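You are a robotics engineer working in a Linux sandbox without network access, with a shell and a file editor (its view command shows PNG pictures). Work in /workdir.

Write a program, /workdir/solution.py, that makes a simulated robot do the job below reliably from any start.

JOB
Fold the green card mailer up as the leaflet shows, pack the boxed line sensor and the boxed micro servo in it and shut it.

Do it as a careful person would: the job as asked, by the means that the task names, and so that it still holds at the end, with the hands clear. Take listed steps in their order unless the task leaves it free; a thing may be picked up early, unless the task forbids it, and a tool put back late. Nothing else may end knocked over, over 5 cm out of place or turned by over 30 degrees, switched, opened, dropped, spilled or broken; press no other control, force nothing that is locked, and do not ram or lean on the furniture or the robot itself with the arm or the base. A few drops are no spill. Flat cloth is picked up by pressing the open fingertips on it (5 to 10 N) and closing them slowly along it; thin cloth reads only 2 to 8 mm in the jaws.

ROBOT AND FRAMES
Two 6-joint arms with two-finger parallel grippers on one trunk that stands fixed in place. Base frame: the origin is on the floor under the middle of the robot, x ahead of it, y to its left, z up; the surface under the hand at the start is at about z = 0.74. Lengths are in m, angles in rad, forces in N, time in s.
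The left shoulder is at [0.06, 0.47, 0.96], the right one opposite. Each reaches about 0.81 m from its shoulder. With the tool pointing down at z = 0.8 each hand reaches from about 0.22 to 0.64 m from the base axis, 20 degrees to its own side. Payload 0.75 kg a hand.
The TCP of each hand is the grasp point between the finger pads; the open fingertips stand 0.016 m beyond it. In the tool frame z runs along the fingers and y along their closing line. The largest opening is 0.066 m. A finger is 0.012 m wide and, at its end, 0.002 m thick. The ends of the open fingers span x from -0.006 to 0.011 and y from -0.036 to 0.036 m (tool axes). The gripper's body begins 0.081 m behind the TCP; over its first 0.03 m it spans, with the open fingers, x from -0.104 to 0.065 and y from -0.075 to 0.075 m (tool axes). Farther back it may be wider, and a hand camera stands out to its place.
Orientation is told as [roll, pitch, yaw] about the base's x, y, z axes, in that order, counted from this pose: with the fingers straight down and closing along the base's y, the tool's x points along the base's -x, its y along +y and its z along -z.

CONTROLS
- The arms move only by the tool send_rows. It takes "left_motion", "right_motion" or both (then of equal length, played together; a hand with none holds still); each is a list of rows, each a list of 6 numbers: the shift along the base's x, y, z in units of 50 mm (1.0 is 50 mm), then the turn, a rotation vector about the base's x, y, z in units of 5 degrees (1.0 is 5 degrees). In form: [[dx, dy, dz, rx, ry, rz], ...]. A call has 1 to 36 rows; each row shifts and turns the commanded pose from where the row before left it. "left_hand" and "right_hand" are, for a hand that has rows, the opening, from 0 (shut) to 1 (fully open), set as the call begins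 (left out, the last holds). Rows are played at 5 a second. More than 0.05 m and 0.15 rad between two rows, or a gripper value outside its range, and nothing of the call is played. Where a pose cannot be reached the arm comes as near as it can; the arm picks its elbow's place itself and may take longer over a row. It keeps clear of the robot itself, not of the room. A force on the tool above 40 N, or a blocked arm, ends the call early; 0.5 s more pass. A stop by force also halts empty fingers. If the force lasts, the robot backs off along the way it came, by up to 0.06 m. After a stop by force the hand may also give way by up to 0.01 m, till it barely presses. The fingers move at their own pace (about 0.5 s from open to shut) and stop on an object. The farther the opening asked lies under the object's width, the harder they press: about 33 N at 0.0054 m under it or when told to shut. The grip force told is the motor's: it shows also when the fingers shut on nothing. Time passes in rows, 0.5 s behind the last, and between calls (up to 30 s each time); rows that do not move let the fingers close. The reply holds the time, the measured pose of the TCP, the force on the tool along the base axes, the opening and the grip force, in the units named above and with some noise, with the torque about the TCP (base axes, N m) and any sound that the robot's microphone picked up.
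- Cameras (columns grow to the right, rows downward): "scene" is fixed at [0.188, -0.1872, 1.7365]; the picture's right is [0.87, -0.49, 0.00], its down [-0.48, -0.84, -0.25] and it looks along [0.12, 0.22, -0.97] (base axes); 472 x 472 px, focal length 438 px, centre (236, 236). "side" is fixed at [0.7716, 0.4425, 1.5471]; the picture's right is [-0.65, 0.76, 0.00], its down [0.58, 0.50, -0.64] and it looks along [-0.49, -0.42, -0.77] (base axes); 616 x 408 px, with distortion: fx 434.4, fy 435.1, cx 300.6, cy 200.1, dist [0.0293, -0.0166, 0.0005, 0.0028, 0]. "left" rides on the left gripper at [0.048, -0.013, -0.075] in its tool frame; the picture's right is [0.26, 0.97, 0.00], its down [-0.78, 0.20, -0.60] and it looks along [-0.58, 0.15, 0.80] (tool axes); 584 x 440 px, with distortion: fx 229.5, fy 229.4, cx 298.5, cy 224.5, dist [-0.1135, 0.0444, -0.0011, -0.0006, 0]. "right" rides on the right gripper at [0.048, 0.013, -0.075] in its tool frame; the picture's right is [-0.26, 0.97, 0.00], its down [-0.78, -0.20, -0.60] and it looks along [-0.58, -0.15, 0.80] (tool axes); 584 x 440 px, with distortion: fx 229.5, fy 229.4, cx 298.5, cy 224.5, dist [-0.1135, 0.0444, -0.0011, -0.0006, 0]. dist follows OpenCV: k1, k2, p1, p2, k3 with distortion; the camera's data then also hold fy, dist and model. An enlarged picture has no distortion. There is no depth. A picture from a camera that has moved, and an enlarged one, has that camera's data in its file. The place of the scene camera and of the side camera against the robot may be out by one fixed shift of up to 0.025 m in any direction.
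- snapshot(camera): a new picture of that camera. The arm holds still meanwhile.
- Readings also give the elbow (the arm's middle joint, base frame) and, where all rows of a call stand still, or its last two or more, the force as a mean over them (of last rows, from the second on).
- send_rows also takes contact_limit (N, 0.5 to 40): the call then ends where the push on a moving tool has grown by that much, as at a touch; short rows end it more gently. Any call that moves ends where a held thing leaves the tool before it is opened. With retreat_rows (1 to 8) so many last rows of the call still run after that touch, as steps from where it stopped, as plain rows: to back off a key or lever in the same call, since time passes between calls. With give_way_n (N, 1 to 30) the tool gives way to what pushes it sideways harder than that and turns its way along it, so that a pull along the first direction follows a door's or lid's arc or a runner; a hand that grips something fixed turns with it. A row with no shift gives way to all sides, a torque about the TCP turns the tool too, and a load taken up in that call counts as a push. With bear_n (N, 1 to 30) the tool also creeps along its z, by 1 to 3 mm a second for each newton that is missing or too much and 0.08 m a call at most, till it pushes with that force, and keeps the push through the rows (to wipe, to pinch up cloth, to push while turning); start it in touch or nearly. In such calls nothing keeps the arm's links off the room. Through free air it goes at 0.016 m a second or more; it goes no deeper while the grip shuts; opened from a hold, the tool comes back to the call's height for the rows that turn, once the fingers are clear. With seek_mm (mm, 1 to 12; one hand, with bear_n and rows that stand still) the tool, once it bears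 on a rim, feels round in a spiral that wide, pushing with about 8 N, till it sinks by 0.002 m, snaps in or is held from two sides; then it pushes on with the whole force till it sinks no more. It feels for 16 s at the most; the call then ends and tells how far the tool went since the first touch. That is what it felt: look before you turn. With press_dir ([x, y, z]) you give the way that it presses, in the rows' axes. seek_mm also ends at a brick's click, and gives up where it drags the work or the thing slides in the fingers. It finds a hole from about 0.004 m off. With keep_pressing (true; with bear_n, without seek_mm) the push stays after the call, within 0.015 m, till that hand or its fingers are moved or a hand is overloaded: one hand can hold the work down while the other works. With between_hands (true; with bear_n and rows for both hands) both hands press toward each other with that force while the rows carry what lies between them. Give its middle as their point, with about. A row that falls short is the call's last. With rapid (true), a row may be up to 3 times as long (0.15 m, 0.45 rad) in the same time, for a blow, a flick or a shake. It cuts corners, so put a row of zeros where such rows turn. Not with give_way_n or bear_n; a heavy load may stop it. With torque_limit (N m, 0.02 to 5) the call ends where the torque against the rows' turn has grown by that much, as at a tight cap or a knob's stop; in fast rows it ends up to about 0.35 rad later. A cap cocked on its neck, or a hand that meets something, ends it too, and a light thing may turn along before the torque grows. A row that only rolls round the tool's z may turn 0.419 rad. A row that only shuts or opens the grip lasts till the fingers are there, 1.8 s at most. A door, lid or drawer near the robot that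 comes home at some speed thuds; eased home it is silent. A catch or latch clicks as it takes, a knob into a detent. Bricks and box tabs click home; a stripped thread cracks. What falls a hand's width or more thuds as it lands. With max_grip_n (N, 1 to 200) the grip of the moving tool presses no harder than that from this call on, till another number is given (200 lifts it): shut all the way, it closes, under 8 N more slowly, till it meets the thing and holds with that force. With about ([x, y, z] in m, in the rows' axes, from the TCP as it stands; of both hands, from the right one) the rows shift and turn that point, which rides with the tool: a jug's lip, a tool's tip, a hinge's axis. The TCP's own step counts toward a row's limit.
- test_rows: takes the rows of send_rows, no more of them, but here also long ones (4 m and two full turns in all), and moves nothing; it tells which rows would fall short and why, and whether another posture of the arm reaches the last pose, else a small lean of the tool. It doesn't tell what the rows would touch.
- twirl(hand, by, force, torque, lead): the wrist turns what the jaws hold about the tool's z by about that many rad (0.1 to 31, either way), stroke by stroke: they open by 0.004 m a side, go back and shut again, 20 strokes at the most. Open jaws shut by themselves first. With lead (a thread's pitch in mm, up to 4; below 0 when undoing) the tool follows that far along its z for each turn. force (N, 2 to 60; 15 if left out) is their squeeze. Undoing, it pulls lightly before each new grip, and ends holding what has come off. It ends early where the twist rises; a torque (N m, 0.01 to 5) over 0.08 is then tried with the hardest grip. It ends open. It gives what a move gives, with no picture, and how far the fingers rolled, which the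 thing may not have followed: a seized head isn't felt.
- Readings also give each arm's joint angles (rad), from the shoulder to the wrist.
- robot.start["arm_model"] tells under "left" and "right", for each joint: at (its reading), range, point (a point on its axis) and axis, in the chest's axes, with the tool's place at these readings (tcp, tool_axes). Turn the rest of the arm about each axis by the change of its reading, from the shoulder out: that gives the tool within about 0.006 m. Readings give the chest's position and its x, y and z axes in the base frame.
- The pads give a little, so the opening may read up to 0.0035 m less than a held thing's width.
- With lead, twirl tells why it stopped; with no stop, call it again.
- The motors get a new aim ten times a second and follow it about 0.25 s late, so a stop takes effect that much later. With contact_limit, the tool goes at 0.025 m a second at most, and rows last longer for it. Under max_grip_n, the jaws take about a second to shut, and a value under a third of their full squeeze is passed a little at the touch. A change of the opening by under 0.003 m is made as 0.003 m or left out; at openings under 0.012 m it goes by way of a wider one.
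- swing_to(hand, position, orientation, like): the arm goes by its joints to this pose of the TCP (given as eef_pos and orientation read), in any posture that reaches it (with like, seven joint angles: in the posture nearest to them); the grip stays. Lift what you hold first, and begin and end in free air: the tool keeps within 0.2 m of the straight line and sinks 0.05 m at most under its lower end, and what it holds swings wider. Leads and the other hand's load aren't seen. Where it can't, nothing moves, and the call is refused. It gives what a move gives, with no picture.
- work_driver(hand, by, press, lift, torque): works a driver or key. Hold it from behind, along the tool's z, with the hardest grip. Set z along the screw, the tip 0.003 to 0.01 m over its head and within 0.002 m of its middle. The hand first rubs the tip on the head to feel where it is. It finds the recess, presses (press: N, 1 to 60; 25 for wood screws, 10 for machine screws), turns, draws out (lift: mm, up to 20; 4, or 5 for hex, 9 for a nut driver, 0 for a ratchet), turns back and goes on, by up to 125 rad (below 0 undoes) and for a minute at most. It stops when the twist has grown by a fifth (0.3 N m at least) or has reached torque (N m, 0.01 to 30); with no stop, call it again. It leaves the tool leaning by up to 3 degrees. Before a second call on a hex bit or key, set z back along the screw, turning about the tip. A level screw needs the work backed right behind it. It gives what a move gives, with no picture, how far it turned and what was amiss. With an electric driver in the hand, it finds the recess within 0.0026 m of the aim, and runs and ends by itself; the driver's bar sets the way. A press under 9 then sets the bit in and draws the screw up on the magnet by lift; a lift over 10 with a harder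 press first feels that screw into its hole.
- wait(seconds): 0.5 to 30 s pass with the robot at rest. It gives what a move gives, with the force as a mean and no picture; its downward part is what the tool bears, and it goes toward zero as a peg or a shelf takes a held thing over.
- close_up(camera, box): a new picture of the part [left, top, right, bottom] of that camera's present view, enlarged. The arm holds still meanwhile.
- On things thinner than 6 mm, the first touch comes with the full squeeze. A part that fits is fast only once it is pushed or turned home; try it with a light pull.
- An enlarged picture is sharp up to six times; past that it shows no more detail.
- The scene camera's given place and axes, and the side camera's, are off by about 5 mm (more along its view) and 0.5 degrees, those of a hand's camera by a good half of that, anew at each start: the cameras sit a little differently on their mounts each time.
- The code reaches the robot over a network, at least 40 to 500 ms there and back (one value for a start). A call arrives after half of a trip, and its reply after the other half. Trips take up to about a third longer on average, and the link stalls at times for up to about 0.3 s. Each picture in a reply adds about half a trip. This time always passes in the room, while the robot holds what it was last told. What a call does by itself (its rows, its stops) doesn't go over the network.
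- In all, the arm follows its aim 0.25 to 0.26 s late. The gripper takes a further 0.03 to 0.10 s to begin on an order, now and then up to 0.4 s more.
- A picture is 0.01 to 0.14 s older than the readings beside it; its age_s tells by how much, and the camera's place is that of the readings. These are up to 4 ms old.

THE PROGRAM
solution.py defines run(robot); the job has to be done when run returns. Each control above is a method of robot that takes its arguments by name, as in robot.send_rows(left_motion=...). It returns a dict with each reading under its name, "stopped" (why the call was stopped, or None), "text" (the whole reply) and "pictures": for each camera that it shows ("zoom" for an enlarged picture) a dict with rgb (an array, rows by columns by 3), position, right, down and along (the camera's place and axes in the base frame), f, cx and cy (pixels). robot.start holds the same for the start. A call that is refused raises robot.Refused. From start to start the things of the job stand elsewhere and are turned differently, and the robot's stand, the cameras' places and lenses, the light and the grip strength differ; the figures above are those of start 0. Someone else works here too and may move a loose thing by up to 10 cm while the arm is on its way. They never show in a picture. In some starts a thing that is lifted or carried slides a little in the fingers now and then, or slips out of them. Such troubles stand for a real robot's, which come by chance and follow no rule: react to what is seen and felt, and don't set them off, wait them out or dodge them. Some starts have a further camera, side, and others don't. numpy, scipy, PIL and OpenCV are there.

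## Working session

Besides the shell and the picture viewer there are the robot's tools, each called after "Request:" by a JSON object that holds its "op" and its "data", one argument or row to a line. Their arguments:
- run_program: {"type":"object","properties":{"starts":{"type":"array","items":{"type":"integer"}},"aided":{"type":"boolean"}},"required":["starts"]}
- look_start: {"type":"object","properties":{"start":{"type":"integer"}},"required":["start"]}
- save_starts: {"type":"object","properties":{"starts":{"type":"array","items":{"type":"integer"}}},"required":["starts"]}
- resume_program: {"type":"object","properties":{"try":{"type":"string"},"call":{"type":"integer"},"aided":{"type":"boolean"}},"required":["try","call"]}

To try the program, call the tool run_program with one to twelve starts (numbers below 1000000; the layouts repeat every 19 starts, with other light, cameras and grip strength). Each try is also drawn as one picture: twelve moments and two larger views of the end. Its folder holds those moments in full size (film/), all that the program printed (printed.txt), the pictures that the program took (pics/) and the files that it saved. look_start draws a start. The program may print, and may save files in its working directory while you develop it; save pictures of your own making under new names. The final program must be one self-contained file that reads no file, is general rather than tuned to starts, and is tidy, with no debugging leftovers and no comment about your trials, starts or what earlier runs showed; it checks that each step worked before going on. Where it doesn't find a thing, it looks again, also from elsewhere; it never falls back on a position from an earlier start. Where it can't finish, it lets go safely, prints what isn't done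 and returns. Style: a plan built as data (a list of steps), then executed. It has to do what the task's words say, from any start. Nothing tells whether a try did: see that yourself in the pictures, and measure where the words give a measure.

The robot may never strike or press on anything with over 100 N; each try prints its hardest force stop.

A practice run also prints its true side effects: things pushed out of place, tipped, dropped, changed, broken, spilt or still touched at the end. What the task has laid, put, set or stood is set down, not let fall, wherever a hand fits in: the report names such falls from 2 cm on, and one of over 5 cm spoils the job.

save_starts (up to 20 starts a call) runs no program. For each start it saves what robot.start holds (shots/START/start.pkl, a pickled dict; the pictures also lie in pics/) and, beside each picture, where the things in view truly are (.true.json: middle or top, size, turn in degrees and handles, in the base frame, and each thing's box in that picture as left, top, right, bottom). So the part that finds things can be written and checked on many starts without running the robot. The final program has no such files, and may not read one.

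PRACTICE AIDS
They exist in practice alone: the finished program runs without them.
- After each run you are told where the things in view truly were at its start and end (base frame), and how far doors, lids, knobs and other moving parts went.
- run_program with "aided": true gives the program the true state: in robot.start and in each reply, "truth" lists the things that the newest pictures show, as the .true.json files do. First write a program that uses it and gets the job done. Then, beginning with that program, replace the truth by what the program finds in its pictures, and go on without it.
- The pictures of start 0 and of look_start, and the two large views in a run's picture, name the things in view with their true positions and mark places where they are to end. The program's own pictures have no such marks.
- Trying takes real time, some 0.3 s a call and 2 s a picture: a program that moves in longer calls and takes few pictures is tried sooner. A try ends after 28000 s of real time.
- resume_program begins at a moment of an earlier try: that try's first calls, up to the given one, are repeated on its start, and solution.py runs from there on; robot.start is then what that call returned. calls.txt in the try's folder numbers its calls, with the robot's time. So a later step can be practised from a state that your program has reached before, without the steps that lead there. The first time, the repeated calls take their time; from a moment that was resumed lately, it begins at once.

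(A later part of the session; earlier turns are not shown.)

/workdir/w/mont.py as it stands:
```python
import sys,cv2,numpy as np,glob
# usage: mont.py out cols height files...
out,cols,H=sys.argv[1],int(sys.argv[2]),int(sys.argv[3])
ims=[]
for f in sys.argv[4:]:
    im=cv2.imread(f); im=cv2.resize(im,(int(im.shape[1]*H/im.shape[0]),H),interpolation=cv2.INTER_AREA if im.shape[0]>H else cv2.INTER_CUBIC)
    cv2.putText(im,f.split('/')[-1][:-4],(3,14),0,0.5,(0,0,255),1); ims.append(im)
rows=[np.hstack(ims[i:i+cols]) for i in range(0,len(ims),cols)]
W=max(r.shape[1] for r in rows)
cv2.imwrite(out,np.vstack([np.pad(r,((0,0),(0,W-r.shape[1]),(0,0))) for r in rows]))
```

Request:
{"op": "run_program", "data": {
  "starts": [21,23,24,27,30,31],
  "aided": true
}}

```text
start 21: the program ran to its end; ended at 955 s after 415 calls; force stops 0; side effects: none; picture: runs/048_start21/film.png
truly, at the start (base frame, m): green card mailer middle [0.302, 0.018, 0.741], turned -121.0 degrees; boxed line sensor middle [0.352, -0.291, 0.748], turned -59.0 degrees; green card mailer inside top [0.306, 0.016, 0.743], turned -121.0 degrees; boxed micro servo middle [0.338, 0.313, 0.748], turned -102.0 degrees; green card mailer right back ear middle [0.315, -0.122, 0.741], turned to 0.0 degrees (shut 90.0, open 0.0); green card mailer right lid wing middle [0.392, -0.156, 0.741], turned to 0.0 degrees (shut 90.0, open 0.0); green card mailer right outer wall middle [0.24, -0.088, 0.741], turned to -0.0 degrees (shut 90.0, open 0.0); green card mailer right wall top middle [0.223, -0.116, 0.741], turned to 0.0 degrees (shut 90.0, open 0.0); green card mailer back wall middle [0.374, -0.025, 0.741], turned to -0.0 degrees (shut 90.0, open 0.0); green card mailer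 right inner wall middle [0.206, -0.144, 0.741], turned to 0.0 degrees (shut 90.0, open 0.0); green card mailer lid middle [0.445, -0.066, 0.741], turned to -0.0 degrees (shut 90.0, open 0.0); green card mailer right front ear middle [0.174, -0.038, 0.741], turned to -0.0 degrees (shut 90.0, open 0.0); green card mailer tuck flap middle [0.512, -0.106, 0.741], turned to -0.0 degrees (shut 90.0, open 0.0); green card mailer left front ear middle [0.29, 0.158, 0.741], turned to -0.0 degrees (shut 90.0, open 0.0); green card mailer front wall middle [0.231, 0.06, 0.741], turned to 0.0 degrees (shut 90.0, open 0.0); green card mailer left wall top middle [0.382, 0.152, 0.741], turned to 0.0 degrees (shut 90.0, open 0.0)
truly, at the end (base frame, m): green card mailer middle [0.383, 0.001, 0.741], turned -88.0 degrees; boxed line sensor middle [0.383, -0.034, 0.751], turned 1.0 degrees; green card mailer inside top [0.387, 0.001, 0.743], turned -88.0 degrees; boxed micro servo middle [0.386, 0.04, 0.751], turned -178.0 degrees; green card mailer left wall top middle [0.38, 0.091, 0.801], turned to 81.1 degrees (shut 90.0, open 0.0); green card mailer right wall top middle [0.386, -0.09, 0.801], turned to 83.3 degrees (shut 90.0, open 0.0); green card mailer left outer wall middle [0.38, 0.094, 0.771], turned to 89.6 degrees (shut 90.0, open 0.0); green card mailer left front ear middle [0.348, 0.09, 0.771], turned to 89.5 degrees (shut 90.0, open 0.0); green card mailer left inner wall middle [0.38, 0.087, 0.773], turned to 98.1 degrees (shut 90.0, open 0.0); green card mailer right front ear middle [0.354, -0.091, 0.771], turned to 89.4 degrees (shut 90.0, open 0.0); green card mailer left lid wing middle [0.383, 0.082, 0.777], turned to 90.7 degrees (shut 90.0, open 0.0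); green card mailer right outer wall middle [0.386, -0.093, 0.771], turned to 89.5 degrees (shut 90.0, open 0.0); green card mailer left back ear middle [0.41, 0.092, 0.77], turned to 89.5 degrees (shut 90.0, open 0.0); green card mailer right inner wall middle [0.386, -0.086, 0.772], turned to 95.9 degrees (shut 90.0, open 0.0); green card mailer right lid wing middle [0.388, -0.08, 0.777], turned to 92.4 degrees (shut 90.0, open 0.0); green card mailer right back ear middle [0.417, -0.088, 0.77], turned to 89.5 degrees (shut 90.0, open 0.0)
truly, parts that move: green card mailer right back ear turns from 90 (shut) to 0 (open) degrees: 0 at the start, -61.1 to 152.4 on the way, 89.5 at the end; green card mailer right lid wing turns from 90 (shut) to 0 (open) degrees: 0 at the start, 0 to 159.1 on the way, 92.4 at the end; green card mailer right outer wall turns from 90 (shut) to 0 (open) degrees: -0 at the start, -0.9 to 90.5 on the way, 89.5 at the end; green card mailer right wall top turns from 90 (shut) to 0 (open) degrees: 0 at the start, -1 to 99.2 on the way, 83.3 at the end; green card mailer back wall turns from 90 (shut) to 0 (open) degrees: -0 at the start, -0.1 to 157.1 on the way, 89.4 at the end; green card mailer right inner wall turns from 90 (shut) to 0 (open) degrees: 0 at the start, 0 to 108.4 on the way, 95.9 at the end; green card mailer lid turns from 90 (shut) to 0 (open) degrees: -0 at the start, -4.9 to 93.2 on the way, 93.2 at the end; green card mailer right front ear turns from 90 (shut) to 0 (open) degrees: -0 at the start, -68.2 to 153.5 on the way, 89.4 at the end
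The mailer is folded, packed and shut.
t 953.3 {'square the mailer up': 3}

start 23: the program ran to its end; ended at 862 s after 443 calls; force stops 0; side effects: none; picture: runs/048_start23/film.png
truly, at the start (base frame, m): green card mailer middle [0.306, 0.0, 0.741], turned -108.0 degrees; boxed line sensor middle [0.343, -0.345, 0.748], turned -80.0 degrees; green card mailer inside top [0.31, -0.001, 0.743], turned -108.0 degrees; boxed micro servo middle [0.392, 0.308, 0.748], turned -100.0 degrees; green card mailer left outer wall middle [0.345, 0.117, 0.741], turned to -0.0 degrees (shut 90.0, open 0.0); green card mailer left wall top middle [0.355, 0.148, 0.741], turned to 0.0 degrees (shut 90.0, open 0.0); green card mailer left inner wall middle [0.365, 0.179, 0.741], turned to 0.0 degrees (shut 90.0, open 0.0); green card mailer left front ear middle [0.264, 0.134, 0.741], turned to -0.0 degrees (shut 90.0, open 0.0); green card mailer left back ear middle [0.42, 0.082, 0.741], turned to 0.0 degrees (shut 90.0, open 0.0); green card mailer front wall middle [0.227, 0.026, 0.741], turned to 0.0 degrees (shut 90.0, open 0.0); green card mailer back wall middle [0.385, -0.026, 0.741], turned to -0.0 degrees (shut 90.0, open 0.0); green card mailer right outer wall middle [0.267, -0.117, 0.741], turned to -0.0 degrees (shut 90.0, open 0.0); green card mailer right wall top middle [0.257, -0.148, 0.741], turned to 0.0 degrees (shut 90.0, open 0.0); green card mailer right inner wall middle [0.247, -0.178, 0.741], turned to 0.0 degrees (shut 90.0, open 0.0); green card mailer right back ear middle [0.348, -0.134, 0.741], turned to 0.0 degrees (shut 90.0, open 0.0); green card mailer right front ear middle [0.192, -0.082, 0.741], turned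 to -0.0 degrees (shut 90.0, open 0.0)
truly, at the end (base frame, m): green card mailer middle [0.385, 0.004, 0.741], turned -90.0 degrees; boxed line sensor middle [0.389, -0.029, 0.751], turned 0.0 degrees; green card mailer inside top [0.389, 0.004, 0.743], turned -90.0 degrees; boxed micro servo middle [0.392, 0.043, 0.751], turned 180.0 degrees; green card mailer left wall top middle [0.385, 0.095, 0.801], turned to 81.2 degrees (shut 90.0, open 0.0); green card mailer right wall top middle [0.385, -0.086, 0.801], turned to 86.5 degrees (shut 90.0, open 0.0); green card mailer left front ear middle [0.353, 0.095, 0.771], turned to 89.5 degrees (shut 90.0, open 0.0); green card mailer left outer wall middle [0.385, 0.098, 0.771], turned to 89.6 degrees (shut 90.0, open 0.0); green card mailer left inner wall middle [0.385, 0.091, 0.773], turned to 98.0 degrees (shut 90.0, open 0.0); green card mailer left lid wing middle [0.386, 0.085, 0.777], turned to 93.2 degrees (shut 90.0, open 0.0); green card mailer right front ear middle [0.353, -0.085, 0.771], turned to 89.4 degrees (shut 90.0, open 0.0); green card mailer right outer wall middle [0.385, -0.089, 0.771], turned to 89.5 degrees (shut 90.0, open 0.0); green card mailer left back ear middle [0.415, 0.094, 0.769], turned to 89.5 degrees (shut 90.0, open 0.0); green card mailer right inner wall middle [0.385, -0.082, 0.772], turned to 92.7 degrees (shut 90.0, open 0.0); green card mailer right lid wing middle [0.385, -0.076, 0.777], turned to 94.8 degrees (shut 90.0, open 0.0); green card mailer right back ear middle [0.414, -0.086, 0.769], turned to 89.5 degrees (shut 90.0, open 0.0)
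truly, parts that move: green card mailer left outer wall turns from 90 (shut) to 0 (open) degrees: -0 at the start, -0.1 to 90.5 on the way, 89.6 at the end; green card mailer left wall top turns from 90 (shut) to 0 (open) degrees: 0 at the start, -0.1 to 99.3 on the way, 81.2 at the end; green card mailer left inner wall turns from 90 (shut) to 0 (open) degrees: 0 at the start, 0 to 109.7 on the way, 98 at the end; green card mailer left front ear turns from 90 (shut) to 0 (open) degrees: -0 at the start, -65 to 152 on the way, 89.5 at the end; green card mailer left back ear turns from 90 (shut) to 0 (open) degrees: 0 at the start, -62.3 to 154.8 on the way, 89.5 at the end; green card mailer front wall turns from 90 (shut) to 0 (open) degrees: 0 at the start, 0 to 158.8 on the way, 86.3 at the end; green card mailer back wall turns from 90 (shut) to 0 (open) degrees: -0 at the start, -0 to 158 on the way, 91.3 at the end; green card mailer right outer wall turns from 90 (shut) to 0 (open) degrees: -0 at the start, -2.5 to 90.5 on the way, 89.5 at the end
The mailer is folded, packed and shut.
t 861.7 {'square the mailer up': 4, 'turn the left front ear in': 2}

start 24: the program ran to its end; ended at 958 s after 433 calls; force stops 0; side effects: post box left roll is still touched; picture: runs/048_start24/film.png
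truly, at the start (base frame, m): green card mailer middle [0.344, 0.042, 0.741], turned -119.0 degrees; boxed line sensor middle [0.4, -0.221, 0.748], turned -89.0 degrees; green card mailer inside top [0.348, 0.04, 0.743], turned -119.0 degrees; boxed micro servo middle [0.437, 0.369, 0.748], turned -115.0 degrees; green card mailer right back ear middle [0.36, -0.097, 0.741], turned to 0.0 degrees (shut 90.0, open 0.0); green card mailer right outer wall middle [0.284, -0.065, 0.741], turned to -0.0 degrees (shut 90.0, open 0.0); green card mailer right wall top middle [0.268, -0.094, 0.741], turned to 0.0 degrees (shut 90.0, open 0.0); green card mailer right inner wall middle [0.252, -0.122, 0.741], turned to 0.0 degrees (shut 90.0, open 0.0); green card mailer right lid wing middle [0.438, -0.13, 0.741], turned to 0.0 degrees (shut 90.0, open 0.0); green card mailer back wall middle [0.417, 0.001, 0.741], turned to -0.0 degrees (shut 90.0, open 0.0); green card mailer left front ear middle [0.329, 0.181, 0.741], turned to -0.0 degrees (shut 90.0, open 0.0); green card mailer right front ear middle [0.217, -0.017, 0.741], turned to -0.0 degrees (shut 90.0, open 0.0); green card mailer left wall top middle [0.421, 0.178, 0.741], turned to 0.0 degrees (shut 90.0, open 0.0); green card mailer left inner wall middle [0.437, 0.206, 0.741], turned to 0.0 degrees (shut 90.0, open 0.0); green card mailer left outer wall middle [0.405, 0.149, 0.741], turned to -0.0 degrees (shut 90.0, open 0.0); green card mailer lid middle [0.488, -0.04, 0.741], turned to -0.0 degrees (shut 90.0, open 0.0)
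truly, at the end (base frame, m): green card mailer middle [0.404, 0.293, 0.851], turned -152.0 degrees; boxed line sensor middle [0.379, 0.302, 0.792], turned -88.0 degrees; green card mailer inside top [0.402, 0.289, 0.852], turned -152.0 degrees; boxed micro servo middle [0.388, 0.314, 0.83], turned 92.0 degrees; green card mailer left wall top middle [0.368, 0.305, 0.953], turned to 78.7 degrees (shut 90.0, open 0.0); green card mailer left lid wing middle [0.316, 0.267, 0.961], turned to 95.9 degrees (shut 90.0, open 0.0); green card mailer left inner wall middle [0.395, 0.304, 0.942], turned to 100.5 degrees (shut 90.0, open 0.0); green card mailer left outer wall middle [0.398, 0.305, 0.949], turned to 89.6 degrees (shut 90.0, open 0.0); green card mailer left front ear middle [0.396, 0.337, 0.941], turned to 89.4 degrees (shut 90.0, open 0.0); green card mailer left back ear middle [0.399, 0.274, 0.949], turned to 89.5 degrees (shut 90.0, open 0.0); green card mailer lid middle [0.298, 0.235, 0.886], turned to -1.2 degrees (shut 90.0, open 0.0); green card mailer back wall middle [0.377, 0.239, 0.866], turned to 88.7 degrees (shut 90.0, open 0.0); green card mailer front wall middle [0.373, 0.349, 0.852], turned to 85.9 degrees (shut 90.0, open 0.0); green card mailer tuck flap middle [0.227, 0.249, 0.903], turned to 40.2 degrees (shut 90.0, open 0.0); green card mailer right lid wing middle [0.276, 0.246, 0.806], turned to 92.8 degrees (shut 90.0, open 0.0); green card mailer right wall top middle [0.324, 0.281, 0.779], turned to 81.6 degrees (shut 90.0, open 0.0)
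truly, parts that move: green card mailer right back ear turns from 90 (shut) to 0 (open) degrees: 0 at the start, -60.5 to 152 on the way, 89.5 at the end; green card mailer right outer wall turns from 90 (shut) to 0 (open) degrees: -0 at the start, -0.5 to 91 on the way, 89.6 at the end; green card mailer right wall top turns from 90 (shut) to 0 (open) degrees: 0 at the start, -1.1 to 98.7 on the way, 81.6 at the end; green card mailer right inner wall turns from 90 (shut) to 0 (open) degrees: 0 at the start, 0 to 109.4 on the way, 97.7 at the end; green card mailer right lid wing turns from 90 (shut) to 0 (open) degrees: 0 at the start, 0 to 160.4 on the way, 92.8 at the end; green card mailer back wall turns from 90 (shut) to 0 (open) degrees: -0 at the start, -0.1 to 157.2 on the way, 88.7 at the end; green card mailer left front ear turns from 90 (shut) to 0 (open) degrees: -0 at the start, -48.4 to 153.3 on the way, 89.4 at the end; green card mailer right front ear turns from 90 (shut) to 0 (open) degrees: -0 at the start, -48.4 to 154.8 on the way, 89.4 at the end
Setback while trying to set the boxed line sensor aside: the boxed line sensor is not between the fingers
Setback while trying to crease the tuck flap: the finger misses the top of the side wall
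Stopping: the mailer cannot be made out in the pictures.
Not done: crease the tuck flap; shut the lid; press the lid home
t 957.8 {'set the boxed line sensor aside': 2, 'square the mailer up': 3, 'crease the tuck flap': 2}

start 27: the program ran to its end; ended at 964 s after 447 calls; force stops 0; side effects: none; picture: runs/048_start27/film.png
truly, at the start (base frame, m): green card mailer middle [0.338, 0.054, 0.741], turned -65.0 degrees; boxed line sensor middle [0.378, -0.289, 0.748], turned -98.0 degrees; green card mailer inside top [0.341, 0.056, 0.743], turned -65.0 degrees; boxed micro servo middle [0.392, 0.313, 0.748], turned -119.0 degrees; green card mailer left outer wall middle [0.285, 0.165, 0.741], turned to -0.0 degrees (shut 90.0, open 0.0); green card mailer left wall top middle [0.271, 0.195, 0.741], turned to 0.0 degrees (shut 90.0, open 0.0); green card mailer left back ear middle [0.363, 0.192, 0.741], turned to 0.0 degrees (shut 90.0, open 0.0); green card mailer left inner wall middle [0.257, 0.224, 0.741], turned to 0.0 degrees (shut 90.0, open 0.0); green card mailer left front ear middle [0.215, 0.121, 0.741], turned to -0.0 degrees (shut 90.0, open 0.0); green card mailer right front ear middle [0.312, -0.084, 0.741], turned to -0.0 degrees (shut 90.0, open 0.0); green card mailer back wall middle [0.413, 0.09, 0.741], turned to -0.0 degrees (shut 90.0, open 0.0); green card mailer left lid wing middle [0.444, 0.218, 0.741], turned to 0.0 degrees (shut 90.0, open 0.0); green card mailer front wall middle [0.263, 0.018, 0.741], turned to 0.0 degrees (shut 90.0, open 0.0); green card mailer right outer wall middle [0.39, -0.057, 0.741], turned to -0.0 degrees (shut 90.0, open 0.0); green card mailer right wall top middle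 [0.404, -0.087, 0.741], turned to 0.0 degrees (shut 90.0, open 0.0); green card mailer lid middle [0.487, 0.125, 0.741], turned to -0.0 degrees (shut 90.0, open 0.0)
truly, at the end (base frame, m): green card mailer middle [0.385, 0.0, 0.741], turned -91.0 degrees; boxed line sensor middle [0.372, 0.017, 0.751], turned 5.0 degrees; green card mailer inside top [0.389, 0.0, 0.743], turned -91.0 degrees; boxed micro servo middle [0.364, 0.061, 0.751], turned 175.0 degrees; green card mailer right wall top middle [0.383, -0.091, 0.801], turned to 79.0 degrees (shut 90.0, open 0.0); green card mailer left wall top middle [0.387, 0.09, 0.8], turned to 91.4 degrees (shut 90.0, open 0.0); green card mailer right lid wing middle [0.381, -0.081, 0.785], turned to 92.9 degrees (shut 90.0, open 0.0); green card mailer right front ear middle [0.351, -0.09, 0.771], turned to 89.5 degrees (shut 90.0, open 0.0); green card mailer right outer wall middle [0.383, -0.094, 0.771], turned to 89.6 degrees (shut 90.0, open 0.0); green card mailer left front ear middle [0.355, 0.09, 0.771], turned to 89.5 degrees (shut 90.0, open 0.0); green card mailer right inner wall middle [0.383, -0.087, 0.773], turned to 100.2 degrees (shut 90.0, open 0.0); green card mailer left outer wall middle [0.387, 0.093, 0.771], turned to 89.5 degrees (shut 90.0, open 0.0); green card mailer left lid wing middle [0.385, 0.073, 0.787], turned to 113.1 degrees (shut 90.0, open 0.0); green card mailer right back ear middle [0.413, -0.091, 0.769], turned to 89.5 degrees (shut 90.0, open 0.0); green card mailer left inner wall middle [0.387, 0.086, 0.771], turned to 87.9 degrees (shut 90.0, open 0.0); green card mailer left back ear middle [0.417, 0.089, 0.769], turned to 89.5 degrees (shut 90.0, open 0.0)
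truly, parts that move: green card mailer left outer wall turns from 90 (shut) to 0 (open) degrees: -0 at the start, -0 to 90.5 on the way, 89.5 at the end; green card mailer left wall top turns from 90 (shut) to 0 (open) degrees: 0 at the start, -0.2 to 98.9 on the way, 91.4 at the end; green card mailer left back ear turns from 90 (shut) to 0 (open) degrees: 0 at the start, -62.4 to 153.5 on the way, 89.5 at the end; green card mailer left inner wall turns from 90 (shut) to 0 (open) degrees: 0 at the start, 0 to 109.4 on the way, 87.9 at the end; green card mailer left front ear turns from 90 (shut) to 0 (open) degrees: -0 at the start, -64.6 to 154.3 on the way, 89.5 at the end; green card mailer right front ear turns from 90 (shut) to 0 (open) degrees: -0 at the start, -64.6 to 152.7 on the way, 89.5 at the end; green card mailer back wall turns from 90 (shut) to 0 (open) degrees: -0 at the start, -0.1 to 157.9 on the way, 90.7 at the end; green card mailer left lid wing turns from 90 (shut) to 0 (open) degrees: 0 at the start, -21 to 160.5 on the way, 113.1 at the end
The mailer is folded, packed and shut.
t 962.6 {'square the mailer up': 3}

start 30: the program ran to its end; ended at 827 s after 413 calls; force stops 0; side effects: none; picture: runs/048_start30/film.png
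truly, at the start (base frame, m): green card mailer middle [0.372, -0.067, 0.741], turned -79.0 degrees; boxed line sensor middle [0.516, -0.342, 0.748], turned -113.0 degrees; green card mailer inside top [0.376, -0.066, 0.743], turned -79.0 degrees; boxed micro servo middle [0.484, 0.325, 0.748], turned -67.0 degrees; green card mailer left wall top middle [0.343, 0.086, 0.741], turned to 0.0 degrees (shut 90.0, open 0.0); green card mailer left inner wall middle [0.337, 0.118, 0.741], turned to 0.0 degrees (shut 90.0, open 0.0); green card mailer left outer wall middle [0.349, 0.054, 0.741], turned to -0.0 degrees (shut 90.0, open 0.0); green card mailer left front ear middle [0.27, 0.03, 0.741], turned to -0.0 degrees (shut 90.0, open 0.0); green card mailer left back ear middle [0.432, 0.06, 0.741], turned to 0.0 degrees (shut 90.0, open 0.0); green card mailer right wall top middle [0.402, -0.22, 0.741], turned to 0.0 degrees (shut 90.0, open 0.0); green card mailer right outer wall middle [0.395, -0.188, 0.741], turned to -0.0 degrees (shut 90.0, open 0.0); green card mailer right front ear middle [0.313, -0.194, 0.741], turned to -0.0 degrees (shut 90.0, open 0.0); green card mailer right inner wall middle [0.408, -0.252, 0.741], turned to 0.0 degrees (shut 90.0, open 0.0); green card mailer left lid wing middle [0.516, 0.066, 0.741], turned to 0.0 degrees (shut 90.0, open 0.0); green card mailer front wall middle [0.291, -0.082, 0.741], turned to 0.0 degrees (shut 90.0, open 0.0); green card mailer back wall middle [0.455, -0.051, 0.741], turned to -0.0 degrees (shut 90.0, open 0.0)
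truly, at the end (base frame, m): green card mailer middle [0.382, 0.008, 0.741], turned -87.0 degrees; boxed line sensor middle [0.383, -0.023, 0.751], turned 3.0 degrees; green card mailer inside top [0.386, 0.008, 0.743], turned -87.0 degrees; boxed micro servo middle [0.389, 0.046, 0.751], turned -177.0 degrees; green card mailer left wall top middle [0.377, 0.098, 0.801], turned to 80.6 degrees (shut 90.0, open 0.0); green card mailer right wall top middle [0.387, -0.082, 0.801], turned to 89.3 degrees (shut 90.0, open 0.0); green card mailer left outer wall middle [0.377, 0.102, 0.771], turned to 89.6 degrees (shut 90.0, open 0.0); green card mailer left front ear middle [0.345, 0.096, 0.771], turned to 89.5 degrees (shut 90.0, open 0.0); green card mailer right front ear middle [0.355, -0.084, 0.771], turned to 89.5 degrees (shut 90.0, open 0.0); green card mailer left inner wall middle [0.377, 0.094, 0.773], turned to 98.6 degrees (shut 90.0, open 0.0); green card mailer right outer wall middle [0.387, -0.085, 0.771], turned to 89.5 degrees (shut 90.0, open 0.0); green card mailer left lid wing middle [0.38, 0.088, 0.777], turned to 95.0 degrees (shut 90.0, open 0.0); green card mailer left back ear middle [0.407, 0.1, 0.77], turned to 89.5 degrees (shut 90.0, open 0.0); green card mailer right inner wall middle [0.386, -0.078, 0.772], turned to 90.0 degrees (shut 90.0, open 0.0); green card mailer right lid wing middle [0.389, -0.072, 0.777], turned to 93.8 degrees (shut 90.0, open 0.0); green card mailer right back ear middle [0.417, -0.08, 0.77], turned to 89.5 degrees (shut 90.0, open 0.0)
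truly, parts that move: green card mailer left wall top turns from 90 (shut) to 0 (open) degrees: 0 at the start, -0.2 to 99 on the way, 80.6 at the end; green card mailer left inner wall turns from 90 (shut) to 0 (open) degrees: 0 at the start, 0 to 108.1 on the way, 98.6 at the end; green card mailer left outer wall turns from 90 (shut) to 0 (open) degrees: -0 at the start, -0 to 90.5 on the way, 89.6 at the end; green card mailer left front ear turns from 90 (shut) to 0 (open) degrees: -0 at the start, -62.8 to 151.4 on the way, 89.5 at the end; green card mailer left back ear turns from 90 (shut) to 0 (open) degrees: 0 at the start, -52.6 to 155.3 on the way, 89.5 at the end; green card mailer right wall top turns from 90 (shut) to 0 (open) degrees: 0 at the start, -1 to 99 on the way, 89.3 at the end; green card mailer right outer wall turns from 90 (shut) to 0 (open) degrees: -0 at the start, -2 to 90.5 on the way, 89.5 at the end; green card mailer right front ear turns from 90 (shut) to 0 (open) degrees: -0 at the start, -62.8 to 153.3 on the way, 89.5 at the end
Setback while trying to pack the boxed line sensor: the boxed line sensor is not between the fingers
The mailer is folded, packed and shut.
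t 826.3 {'square the mailer up': 3, 'pack the boxed line sensor': 2}

start 31: the program ran to its end; ended at 973 s after 555 calls; force stops 0; side effects: none; picture: runs/048_start31/film.png
truly, at the start (base frame, m): green card mailer middle [0.307, 0.132, 0.741], turned -58.0 degrees; boxed line sensor middle [0.408, -0.254, 0.748], turned -80.0 degrees; green card mailer inside top [0.31, 0.134, 0.743], turned -58.0 degrees; boxed micro servo middle [0.392, 0.397, 0.748], turned -97.0 degrees; green card mailer right front ear middle [0.298, -0.008, 0.741], turned to -0.0 degrees (shut 90.0, open 0.0); green card mailer right inner wall middle [0.407, -0.027, 0.741], turned to 0.0 degrees (shut 90.0, open 0.0); green card mailer right wall top middle [0.39, 0.0, 0.741], turned to 0.0 degrees (shut 90.0, open 0.0); green card mailer right outer wall middle [0.373, 0.028, 0.741], turned to -0.0 degrees (shut 90.0, open 0.0); green card mailer left lid wing middle [0.391, 0.308, 0.741], turned to 0.0 degrees (shut 90.0, open 0.0); green card mailer left back ear middle [0.315, 0.272, 0.741], turned to 0.0 degrees (shut 90.0, open 0.0); green card mailer right back ear middle [0.437, 0.08, 0.741], turned to 0.0 degrees (shut 90.0, open 0.0); green card mailer front wall middle [0.236, 0.087, 0.741], turned to 0.0 degrees (shut 90.0, open 0.0); green card mailer lid middle [0.446, 0.22, 0.741], turned to -0.0 degrees (shut 90.0, open 0.0); green card mailer back wall middle [0.377, 0.176, 0.741], turned to -0.0 degrees (shut 90.0, open 0.0); green card mailer left outer wall middle [0.241, 0.235, 0.741], turned to -0.0 degrees (shut 90.0, open 0.0); green card mailer left wall top middle [0.223, 0.263, 0.741], turned to 0.0 degrees (shut 90.0,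 open 0.0)
truly, at the end (base frame, m): green card mailer middle [0.569, 0.009, 0.741], turned -88.0 degrees; boxed line sensor middle [0.556, -0.028, 0.751], turned 3.0 degrees; green card mailer inside top [0.573, 0.009, 0.743], turned -88.0 degrees; boxed micro servo middle [0.55, 0.046, 0.751], turned -174.0 degrees; green card mailer left front ear middle [0.534, 0.098, 0.771], turned to 89.4 degrees (shut 90.0, open 0.0); green card mailer left wall top middle [0.566, 0.099, 0.801], turned to 81.4 degrees (shut 90.0, open 0.0); green card mailer left lid wing middle [0.569, 0.09, 0.815], turned to 93.0 degrees (shut 90.0, open 0.0); green card mailer right front ear middle [0.54, -0.082, 0.771], turned to 89.4 degrees (shut 90.0, open 0.0); green card mailer tuck flap middle [0.517, 0.007, 0.863], turned to 37.6 degrees (shut 90.0, open 0.0); green card mailer left outer wall middle [0.566, 0.102, 0.771], turned to 89.5 degrees (shut 90.0, open 0.0); green card mailer right wall top middle [0.572, -0.081, 0.8], turned to 91.9 degrees (shut 90.0, open 0.0); green card mailer left inner wall middle [0.566, 0.095, 0.773], turned to 97.9 degrees (shut 90.0, open 0.0); green card mailer right lid wing middle [0.574, -0.071, 0.815], turned to 94.4 degrees (shut 90.0, open 0.0); green card mailer right outer wall middle [0.572, -0.085, 0.771], turned to 89.5 degrees (shut 90.0, open 0.0); green card mailer right inner wall middle [0.572, -0.077, 0.771], turned to 87.4 degrees (shut 90.0, open 0.0); green card mailer left back ear middle [0.598, 0.1, 0.771], turned to 89.4 degrees (shut 90.0, open 0.0)
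truly, parts that move: green card mailer right front ear turns from 90 (shut) to 0 (open) degrees: -0 at the start, -51.2 to 154.6 on the way, 89.4 at the end; green card mailer right inner wall turns from 90 (shut) to 0 (open) degrees: 0 at the start, 0 to 109.5 on the way, 87.4 at the end; green card mailer right wall top turns from 90 (shut) to 0 (open) degrees: 0 at the start, -1 to 98.6 on the way, 91.9 at the end; green card mailer right outer wall turns from 90 (shut) to 0 (open) degrees: -0 at the start, -2.7 to 91 on the way, 89.5 at the end; green card mailer left lid wing turns from 90 (shut) to 0 (open) degrees: 0 at the start, -20.6 to 161.6 on the way, 93 at the end; green card mailer left back ear turns from 90 (shut) to 0 (open) degrees: 0 at the start, -56.6 to 154.5 on the way, 89.4 at the end; green card mailer right back ear turns from 90 (shut) to 0 (open) degrees: 0 at the start, -56.6 to 152.7 on the way, 89.4 at the end; green card mailer front wall turns from 90 (shut) to 0 (open) degrees: 0 at the start, 0 to 154.6 on the way, 85.8 at the end
Setback while trying to shut the lid: the mailer has been moved
Setback while trying to shut the lid: the mailer has been moved
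Setback while trying to shut the lid: the mailer has been moved
Setback while trying to shut the lid: the mailer has been moved
Setback while trying to shut the lid: the mailer has been moved
Setback while trying to shut the lid: the mailer has been moved
Setback while trying to shut the lid: the mailer has been moved
Setback while trying to shut the lid: the mailer has been moved
Setback while trying to shut the lid: the mailer has been moved
Setback while trying to shut the lid: the mailer has been moved
Setback while trying to shut the lid: the mailer has been moved
Setback while trying to shut the lid: the mailer has been moved
Setback while trying to shut the lid: the mailer has been moved
Setback while trying to shut the lid: the mailer has been moved
Setback while trying to shut the lid: the mailer has been moved
Setback while trying to shut the lid: the mailer has been moved
Setback while trying to shut the lid: the mailer has been moved
Stopping: the mailer does not stay where it is put.
Not done: shut the lid; press the lid home
t 972.6 {'square the mailer up': 21}
```

```bash
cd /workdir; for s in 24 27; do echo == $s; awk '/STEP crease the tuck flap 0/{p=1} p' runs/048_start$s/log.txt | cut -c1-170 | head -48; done
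```

```text
== 24
STEP crease the tuck flap 0
  864 crease_tuck:1395 r[60 -14 259]e[3 -4 1]F[-6 -5 -2]g59 l[-2 108 114]e[-2 -2 -1]F[-2 2 2]g0 M[395 -5 0] F86 B90 
  866 hold_ledge:1380 r[60 -1 232]e[3 -1 0]F[1 1 1]g59 l[-1 88 80]e[-1 -2 0]F[-2 2 3]g0 M[395 -5 0] F86 B90 
  868 hold_ledge:1381 l[-2 87 71]e[-2 -2 -1]F[-1 2 2]g0 M[395 -5 0] F86 B90 
  870 hold_ledge:1382 l[-1 84 64]e[-1 -5 -0]F[-3 3 17]g0 M[395 -5 0] F86 B90 Lt83 
PRINT Setback while trying to crease the tuck flap: the finger misses the top of the side wall
  872 withdraw:943 l[0 81 69]e[1 -3 5]F[-4 3 8]g7 r[61 -1 230]e[2 0 -1]F[4 4 0]g66 M[396 -6 0] F86 B90 Lt85 Li95 
  876 withdraw:944 l[2 206 170]e[3 -0 0]F[2 -1 -2]g8 r[45 -192 232]e[2 1 1]F[4 2 0]g66 M[395 8 0] F86 B90 Lt85 Li94 
  880 to_lookout:789 l[-63 317 211]e[1 1 1]F[-0 0 -2]g66 r[-59 -302 212]e[3 2 2]F[4 0 0]g66 M[395 8 0] Lt85 Li94 
880.2 SURVEY [398.2 6.8 -0.7] q0.79 F87 B92 lid-4 Lo90 Lt84 Li95 Lfe90 Lbe90 Lw96 Ro90 Rt84 Ri95 Rfe90 Rbe90 Rw94 | dpose[3.2 -1.2 -0.7] 
   packed {'line sensor': '[10 -36 -1]', 'micro servo': '[6 38 1]'}
  886 carry_tray:1491 l[-65 44 102]e[-1 4 1]F[-2 3 -1]g30 M[395 8 0] F86 B90 
  888 carry_tray:1492 l[-58 36 72]e[1 4 1]F[-1 2 0]g30 M[395 8 0] F86 B90 
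  889 carry_tray:1493 l[-55 23 25]e[1 1 -2]F[-3 3 1]g30 M[395 8 0] F86 B90 
  891 carry_tray:1494 l[-55 20 25]e[1 -2 -1]F[-2 3 1]g2 M[396 7 0]/1 F86 B90 
  892 carry_tray:1497 l[-54 20 25]e[1 -2 -3]F[3 -3 -0]g2 M[391 6 1]/1 F86 B90 
  893 carry_tray:1497 l[-55 21 24]e[1 -1 -3]F[2 -5 -4]g2 M[385 4 1]/1 F86 B90 
  894 carry_tray:1497 l[-55 20 25]e[0 -2 -2]F[3 -5 -4]g2 M[379 1 1]/1 F86 B90 
  895 carry_tray:1498 l[-55 21 25]e[1 -1 -2]F[3 -4 -2]g30 M[379 1 1] F86 B90 
  898 carry_tray:1499 l[-58 146 173]e[2 -4 3]F[2 -3 -1]g30 M[379 1 1] F86 B90 
  900 to_lookout:789 l[-45 303 211]e[2 -7 1]F[2 -1 -1]g66 r[-46 -308 212]e[1 2 2]F[2 0 0]g66 M[379 1 1]  
899.9 SURVEY [381.8 -0.7 0.6] q0.89 F87 B92 lid-3 Lo90 Lt84 Li95 Lfe90 Lbe90 Lw96 Ro90 Rt84 Ri95 Rfe90 Rbe90 Rw94 | dpose[2.8 -1.7 -0.4] 
   packed {'line sensor': '[10 -35 1]', 'micro servo': '[7 38 -1]'}
STEP crease the tuck flap 1
  907 crease_tuck:1395 r[55 -10 257]e[0 0 -2]F[-4 -3 -1]g59 l[-0 108 114]e[-0 -2 -1]F[-3 1 2]g0 M[379 1 1] F86 B90 
  909 hold_ledge:1380 r[56 0 232]e[1 0 -1]F[-1 -1 1]g59 l[1 88 79]e[1 -1 -1]F[-2 2 2]g0 M[379 1 1] F86 B90 
  910 hold_ledge:1381 l[1 88 73]e[1 -1 1]F[-1 0 2]g0 M[379 1 1] F86 B90 
  913 hold_ledge:1382 l[-3 87 64]e[-3 -2 -0]F[-6 7 18]g0 M[379 1 1] F86 B90 Lt88 
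  914 crease_tuck:1397 r[74 -2 174]e[1 -2 -2]F[-2 -2 1]g59 M[379 0 1] F86 B90 Lt88 
  917 crease_tuck:1398 r[63 3 175]e[-4 3 1]F[-1 -1 2]g8 M[385 -1 4]/1 F86 B90 tk30 Lt88 
  922 crease_tuck:1399 r[62 2 168]e[0 2 2]F[-2 -4 3]g7 M[385 -1 4] F86 B89 tk80 Lt89 Li92 stopped in row 11 (right hand): the held thing left the tool; the commanded pose
  924 crease_tuck:1400 r[67 0 171]e[-0 0 -3]F[-2 -3 -1]g7 M[386 -2 4] F86 B89 tk40 
  926 crease_tuck:1401 r[37 4 224]e[1 4 1]F[2 4 0]g24 M[386 -2 4] F86 B89 tk40 
  929 crease_tuck:1402 r[-18 -149 246]e[2 1 6]F[3 3 1]g24 l[6 127 115]e[6 -3 -0]F[2 -2 -4]g0 M[393 43 5]/2 F86 B89 tk40 
  933 to_lookout:789 l[-44 310 211]e[-1 -2 1]F[0 -0 -3]g66 r[-46 -307 216]e[4 2 6]F[2 2 1]g66 M[401 296 -63]/75 F86 B89 tk40 Lt79 Li100 
  938 to_lookout:789 l[-43 309 212]e[0 -2 2]F[0 0 -3]g66 r[-47 -307 215]e[3 2 5]F[2 2 0]g66 M[402 295 -63]/76 F86 B89 tk40 Lt79 Li100 
  946 to_lookout:789 l[-90 269 258]e[-1 -2 -2]F[-3 4 -2]g66 r[-94 -266 263]e[1 2 3]F[-2 -3 -2]g66 M[341 298 -70]/71 F86 B89 tk40 Lt79 Li100 
946.2 SURVEY [381.8 -0.7 0.6] q0.00 F87 B92 lid-3 Lo90 Lt84 Li95 Lfe90 Lbe90 Lw96 Ro90 Rt84 Ri95 Rfe90 Rbe90 Rw94 | dpose[40.8 -298.7 70.6] Lt:79/84 Li:100/95 tk:40/-1
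PRINT Stopping: the mailer cannot be made out in the pictures.
PRINT Not done: crease the tuck flap; shut the lid; press the lid home
  953 withdraw:943 l[-90 266 257]e[-1 -4 -1]F[-3 2 -3]g66 r[-92 -264 267]e[2 2 4]F[0 -0 -3]g66 M[339 292 -72]/70  
  956 withdraw:944 l[-86 256 260]e[3 -4 1]F[4 -3 -1]g66 r[-91 -255 267]e[3 2 4]F[2 1 1]g66 M[343 283 -71]/70  
  958 to_lookout:789 l[-42 308 213]e[2 -3 3]F[3 -2 0]g66 r[-49 -307 215]e[1 2 5]F[2 2 1]g66 M[404 293 -62]/76  
PRINT t 957.8 {'set the boxed line sensor aside': 2, 'square the mailer up': 3, 'crease the tuck flap': 2}
== 27
STEP crease the tuck flap 0
  838 crease_tuck:1395 l[60 8 258]e[-0 -2 -1]F[-6 4 -2]g59 r[1 -111 114]e[1 -1 -1]F[-2 -2 1]g0 M[394 8 -2] F87 B90 
  840 hold_ledge:1380 l[60 -3 235]e[-0 -3 3]F[0 -1 2]g59 r[1 -89 79]e[1 1 -1]F[-2 -1 2]g0 M[394 8 -2] F87 B90 
  841 hold_ledge:1381 r[0 -89 71]e[0 0 -1]F[-2 -1 2]g0 M[394 8 -2] F87 B90 
  844 hold_ledge:1382 r[-1 -88 63]e[-1 1 -1]F[-4 -6 16]g0 M[394 8 -2] F87 B90 Rt86 Ri94 
  845 crease_tuck:1397 l[75 -0 177]e[2 -0 1]F[2 -0 2]g59 M[394 8 -2] F87 B90 Rt87 Ri94 
  849 crease_tuck:1398 l[66 -4 172]e[-2 -4 -1]F[0 -1 0]g8 M[403 11 -5]/1 F87 B89 tk32 Rt87 Ri93 stopped in row 7 (left hand): the held thing left the tool; the commanded 
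  852 crease_tuck:1399 l[63 -4 171]e[1 -4 6]F[-2 2 0]g7 M[404 11 -5]/1 F87 B89 tk80 Rt86 Ri93 
  856 crease_tuck:1400 l[68 1 173]e[0 1 -1]F[-3 4 -2]g6 M[404 12 -5] F87 B89 tk38 Rt84 Ri95 stopped in row 3 (left hand): the held thing left the tool; the commanded pose
  857 crease_tuck:1401 l[39 -1 228]e[2 -1 5]F[3 -5 -1]g24 M[404 12 -5] F87 B89 tk38 Rt84 Ri95 
  860 crease_tuck:1402 l[-17 150 247]e[3 -0 7]F[3 -3 -0]g24 r[5 -129 113]e[5 1 -2]F[2 1 -4]g0 M[405 -33 -6]/1 F87 B89 tk38 
  864 to_lookout:789 l[-65 299 218]e[4 -2 8]F[3 -2 -0]g66 r[-45 -316 212]e[3 2 2]F[1 -0 -2]g66 M[300 -194 61] F87 B89 tk38 
  869 to_lookout:789 l[-65 300 218]e[3 -2 8]F[2 -2 -0]g66 r[-45 -316 213]e[3 3 3]F[0 -1 -2]g66 M[300 -194 61] F87 B89 tk38 
869.3 SURVEY [299.2 -194.8 61.3] q0.89 F87 B92 lid-5 tk35 Lo90 Lt84 Li95 Lfe90 Lbe90 Lw95 Ro90 Rt84 Ri95 Rfe90 Rbe90 Rw93 | dpose[-0.8 -0.8 0.3] Rt:79/84 lid:-1/-5 Ri:100
   packed {'line sensor': '[-16 18 9]', 'micro servo': '[-24 59 -1]'}
  875 carry_tray:1491 r[-61 -44 106]e[4 1 4]F[3 1 -0]g30 M[300 -194 61]  
  877 carry_tray:1492 r[-56 -36 73]e[5 1 2]F[0 1 1]g30 M[300 -194 61]  
  878 carry_tray:1493 r[-55 -22 28]e[0 0 2]F[0 0 3]g30 M[300 -194 61]  
  880 carry_tray:1494 r[-55 -21 27]e[-0 1 1]F[1 -1 8]g2 M[301 -192 61]/1  
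  882 carry_tray:1497 r[-58 -23 28]e[-2 -2 1]F[-1 -2 -0]g2 M[327 -131 41]/1  
  883 carry_tray:1497 r[-57 -22 27]e[-1 -1 -0]F[-2 -4 1]g2 M[355 -64 20]/1  
  885 carry_tray:1497 r[-54 -23 27]e[2 -1 -0]F[-3 -3 1]g2 M[386 0 -1]/1  
  887 carry_tray:1498 r[-54 -21 27]e[1 1 1]F[-1 -2 2]g30 M[385 0 -1]  
  889 carry_tray:1499 r[-59 -150 172]e[1 0 2]F[1 3 -1]g30 M[385 0 -1]  
  891 to_lookout:789 l[-44 310 218]e[2 -0 8]F[1 -0 -1]g66 r[-44 -308 211]e[3 2 1]F[3 3 -0]g66 M[385 0 -1]  
891.0 SURVEY [384.2 -1.4 -0.9] q0.83 F87 B90 lid-3 tk38 Lo90 Lt84 Li95 Lfe90 Lbe90 Lw93 Ro90 Rt84 Ri95 Rfe90 Rbe90 Rw93 | dpose[-0.8 -1.4 0.1] Rt:79/84 Ri:100/95
   packed {'line sensor': '[-11 20 7]', 'micro servo': '[-17 68 -4]'}
STEP shut the lid 0
  898 shut_lid:1427 r[45 -11 254]e[0 -1 -1]F[-4 -5 -2]g61 l[3 109 120]e[3 -1 5]F[-1 0 1]g0 M[385 0 -1]  
  900 hold_ledge:1380 r[92 -0 223]e[-1 -0 0]F[-6 -5 -1]g61 l[1 90 83]e[1 1 3]F[-3 2 2]g0 M[385 0 -1]  
  901 hold_ledge:1381 l[-1 89 74]e[-1 -0 2]F[-4 0 4]g0 M[385 0 -1]  
  903 hold_ledge:1382 l[1 86 64]e[1 -3 -0]F[-5 5 17]g0 M[385 0 -1] Lt92 Li88 
  906 shut_lid:1429 r[51 1 165]e[1 1 9]F[-2 -1 8]g61 M[386 0 -1] lid9 tk91 Lt92 Li88 
  907 shut_lid:1430 r[37 2 156]e[3 2 10]F[3 1 6]g40 M[386 0 -1] lid12 tk111 Lt92 Li88 
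  910 shut_lid:1431 r[-26 3 74]e[-4 3 -0]F[-2 1 4]g40 M[386 -1 -1] lid69 tk117 Lt92 Li88 
  912 shut_lid:1433 r[-27 3 66]e[-5 3 -1]F[-3 -1 5]g39 M[386 -1 -1] lid76 tk116 Lt92 Li88 
  914 shut_lid:1434 r[-35 0 78]e[3 0 1]F[4 3 -0]g39 M[386 -1 -1] lid75 tk99 Lt92 Li88 
  915 shut_lid:1435 r[-38 -0 76]e[9 -0 12]F[-2 -6 19]g38 M[386 -1 -1] lid80 tk97 Lt92 Li88 
  928 shut_lid:1436 M[386 -1 -1] lid80 tk97 Lt92 Li88 Lw98 
  930 shut_lid:1437 r[-49 -39 131]e[1 1 1]F[2 3 -2]g38 M[386 -1 -1] lid79 tk97 Lt92 Li88 Lw99 
  933 shut_lid:1438 l[5 128 116]e[5 -2 1]F[4 -1 -3]g0 M[386 -1 -1] lid79 tk97 Lt92 Li88 Lw98 
  937 to_lookout:789 l[-53 309 214]e[1 -2 4]F[0 -0 -2]g66 r[-43 -309 213]e[1 1 3]F[1 1 -1]g66 M[386 -1 -1] Lt92 Li88 Lw98 
936.9 SURVEY [385.1 -2.1 -1.0] q0.88 F87 B91 lid78 tk120 Lo90 Lt84 Li95 Lfe90 Lbe90 Lw70 Ro90 Rt84 Ri95 Rfe90 Rbe90 Rw76 | dpose[-0.9 -1.1 -0.0] Rt:79/84 Lt:92/84 Rw:93/7
   packed {'line sensor': '[-12 21 7]', 'micro servo': '[-18 68 -3]'}
STEP press the lid home 0
  941 press_lid:1444 r[-28 -21 128]e[-3 -1 -2]F[-2 -3 0]g0 M[386 -1 -1] lid79 tk97 
  943 press_lid:1445 r[-25 0 94]e[0 0 -0]F[-2 -3 1]g0 M[386 -1 -1] lid79 tk97 
  945 press_lid:1446 r[-23 3 77]e[4 3 13]F[-2 -5 18]g0 M[387 1 -1] lid80 tk96 
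```

```bash
cd /workdir; ls runs/048_start24/pics | tail -12; ls runs/048_start24/film; python3 w/mont.py /tmp/m.png 3 440 $(ls runs/048_start24/pics/*.png | tail -9 | head -6)
```

```text
476_zoom.json
476_zoom.png
477_zoom.json
477_zoom.png
478_zoom.json
478_zoom.png
480_zoom.json
480_zoom.png
481_zoom.json
481_zoom.png
482_zoom.json
482_zoom.png
00_0s.png
01_48s.png
02_73s.png
03_109s.png
04_157s.png
05_199s.png
06_295s.png
07_376s.png
08_533s.png
09_733s.png
10_816s.png
11_958s.png
```

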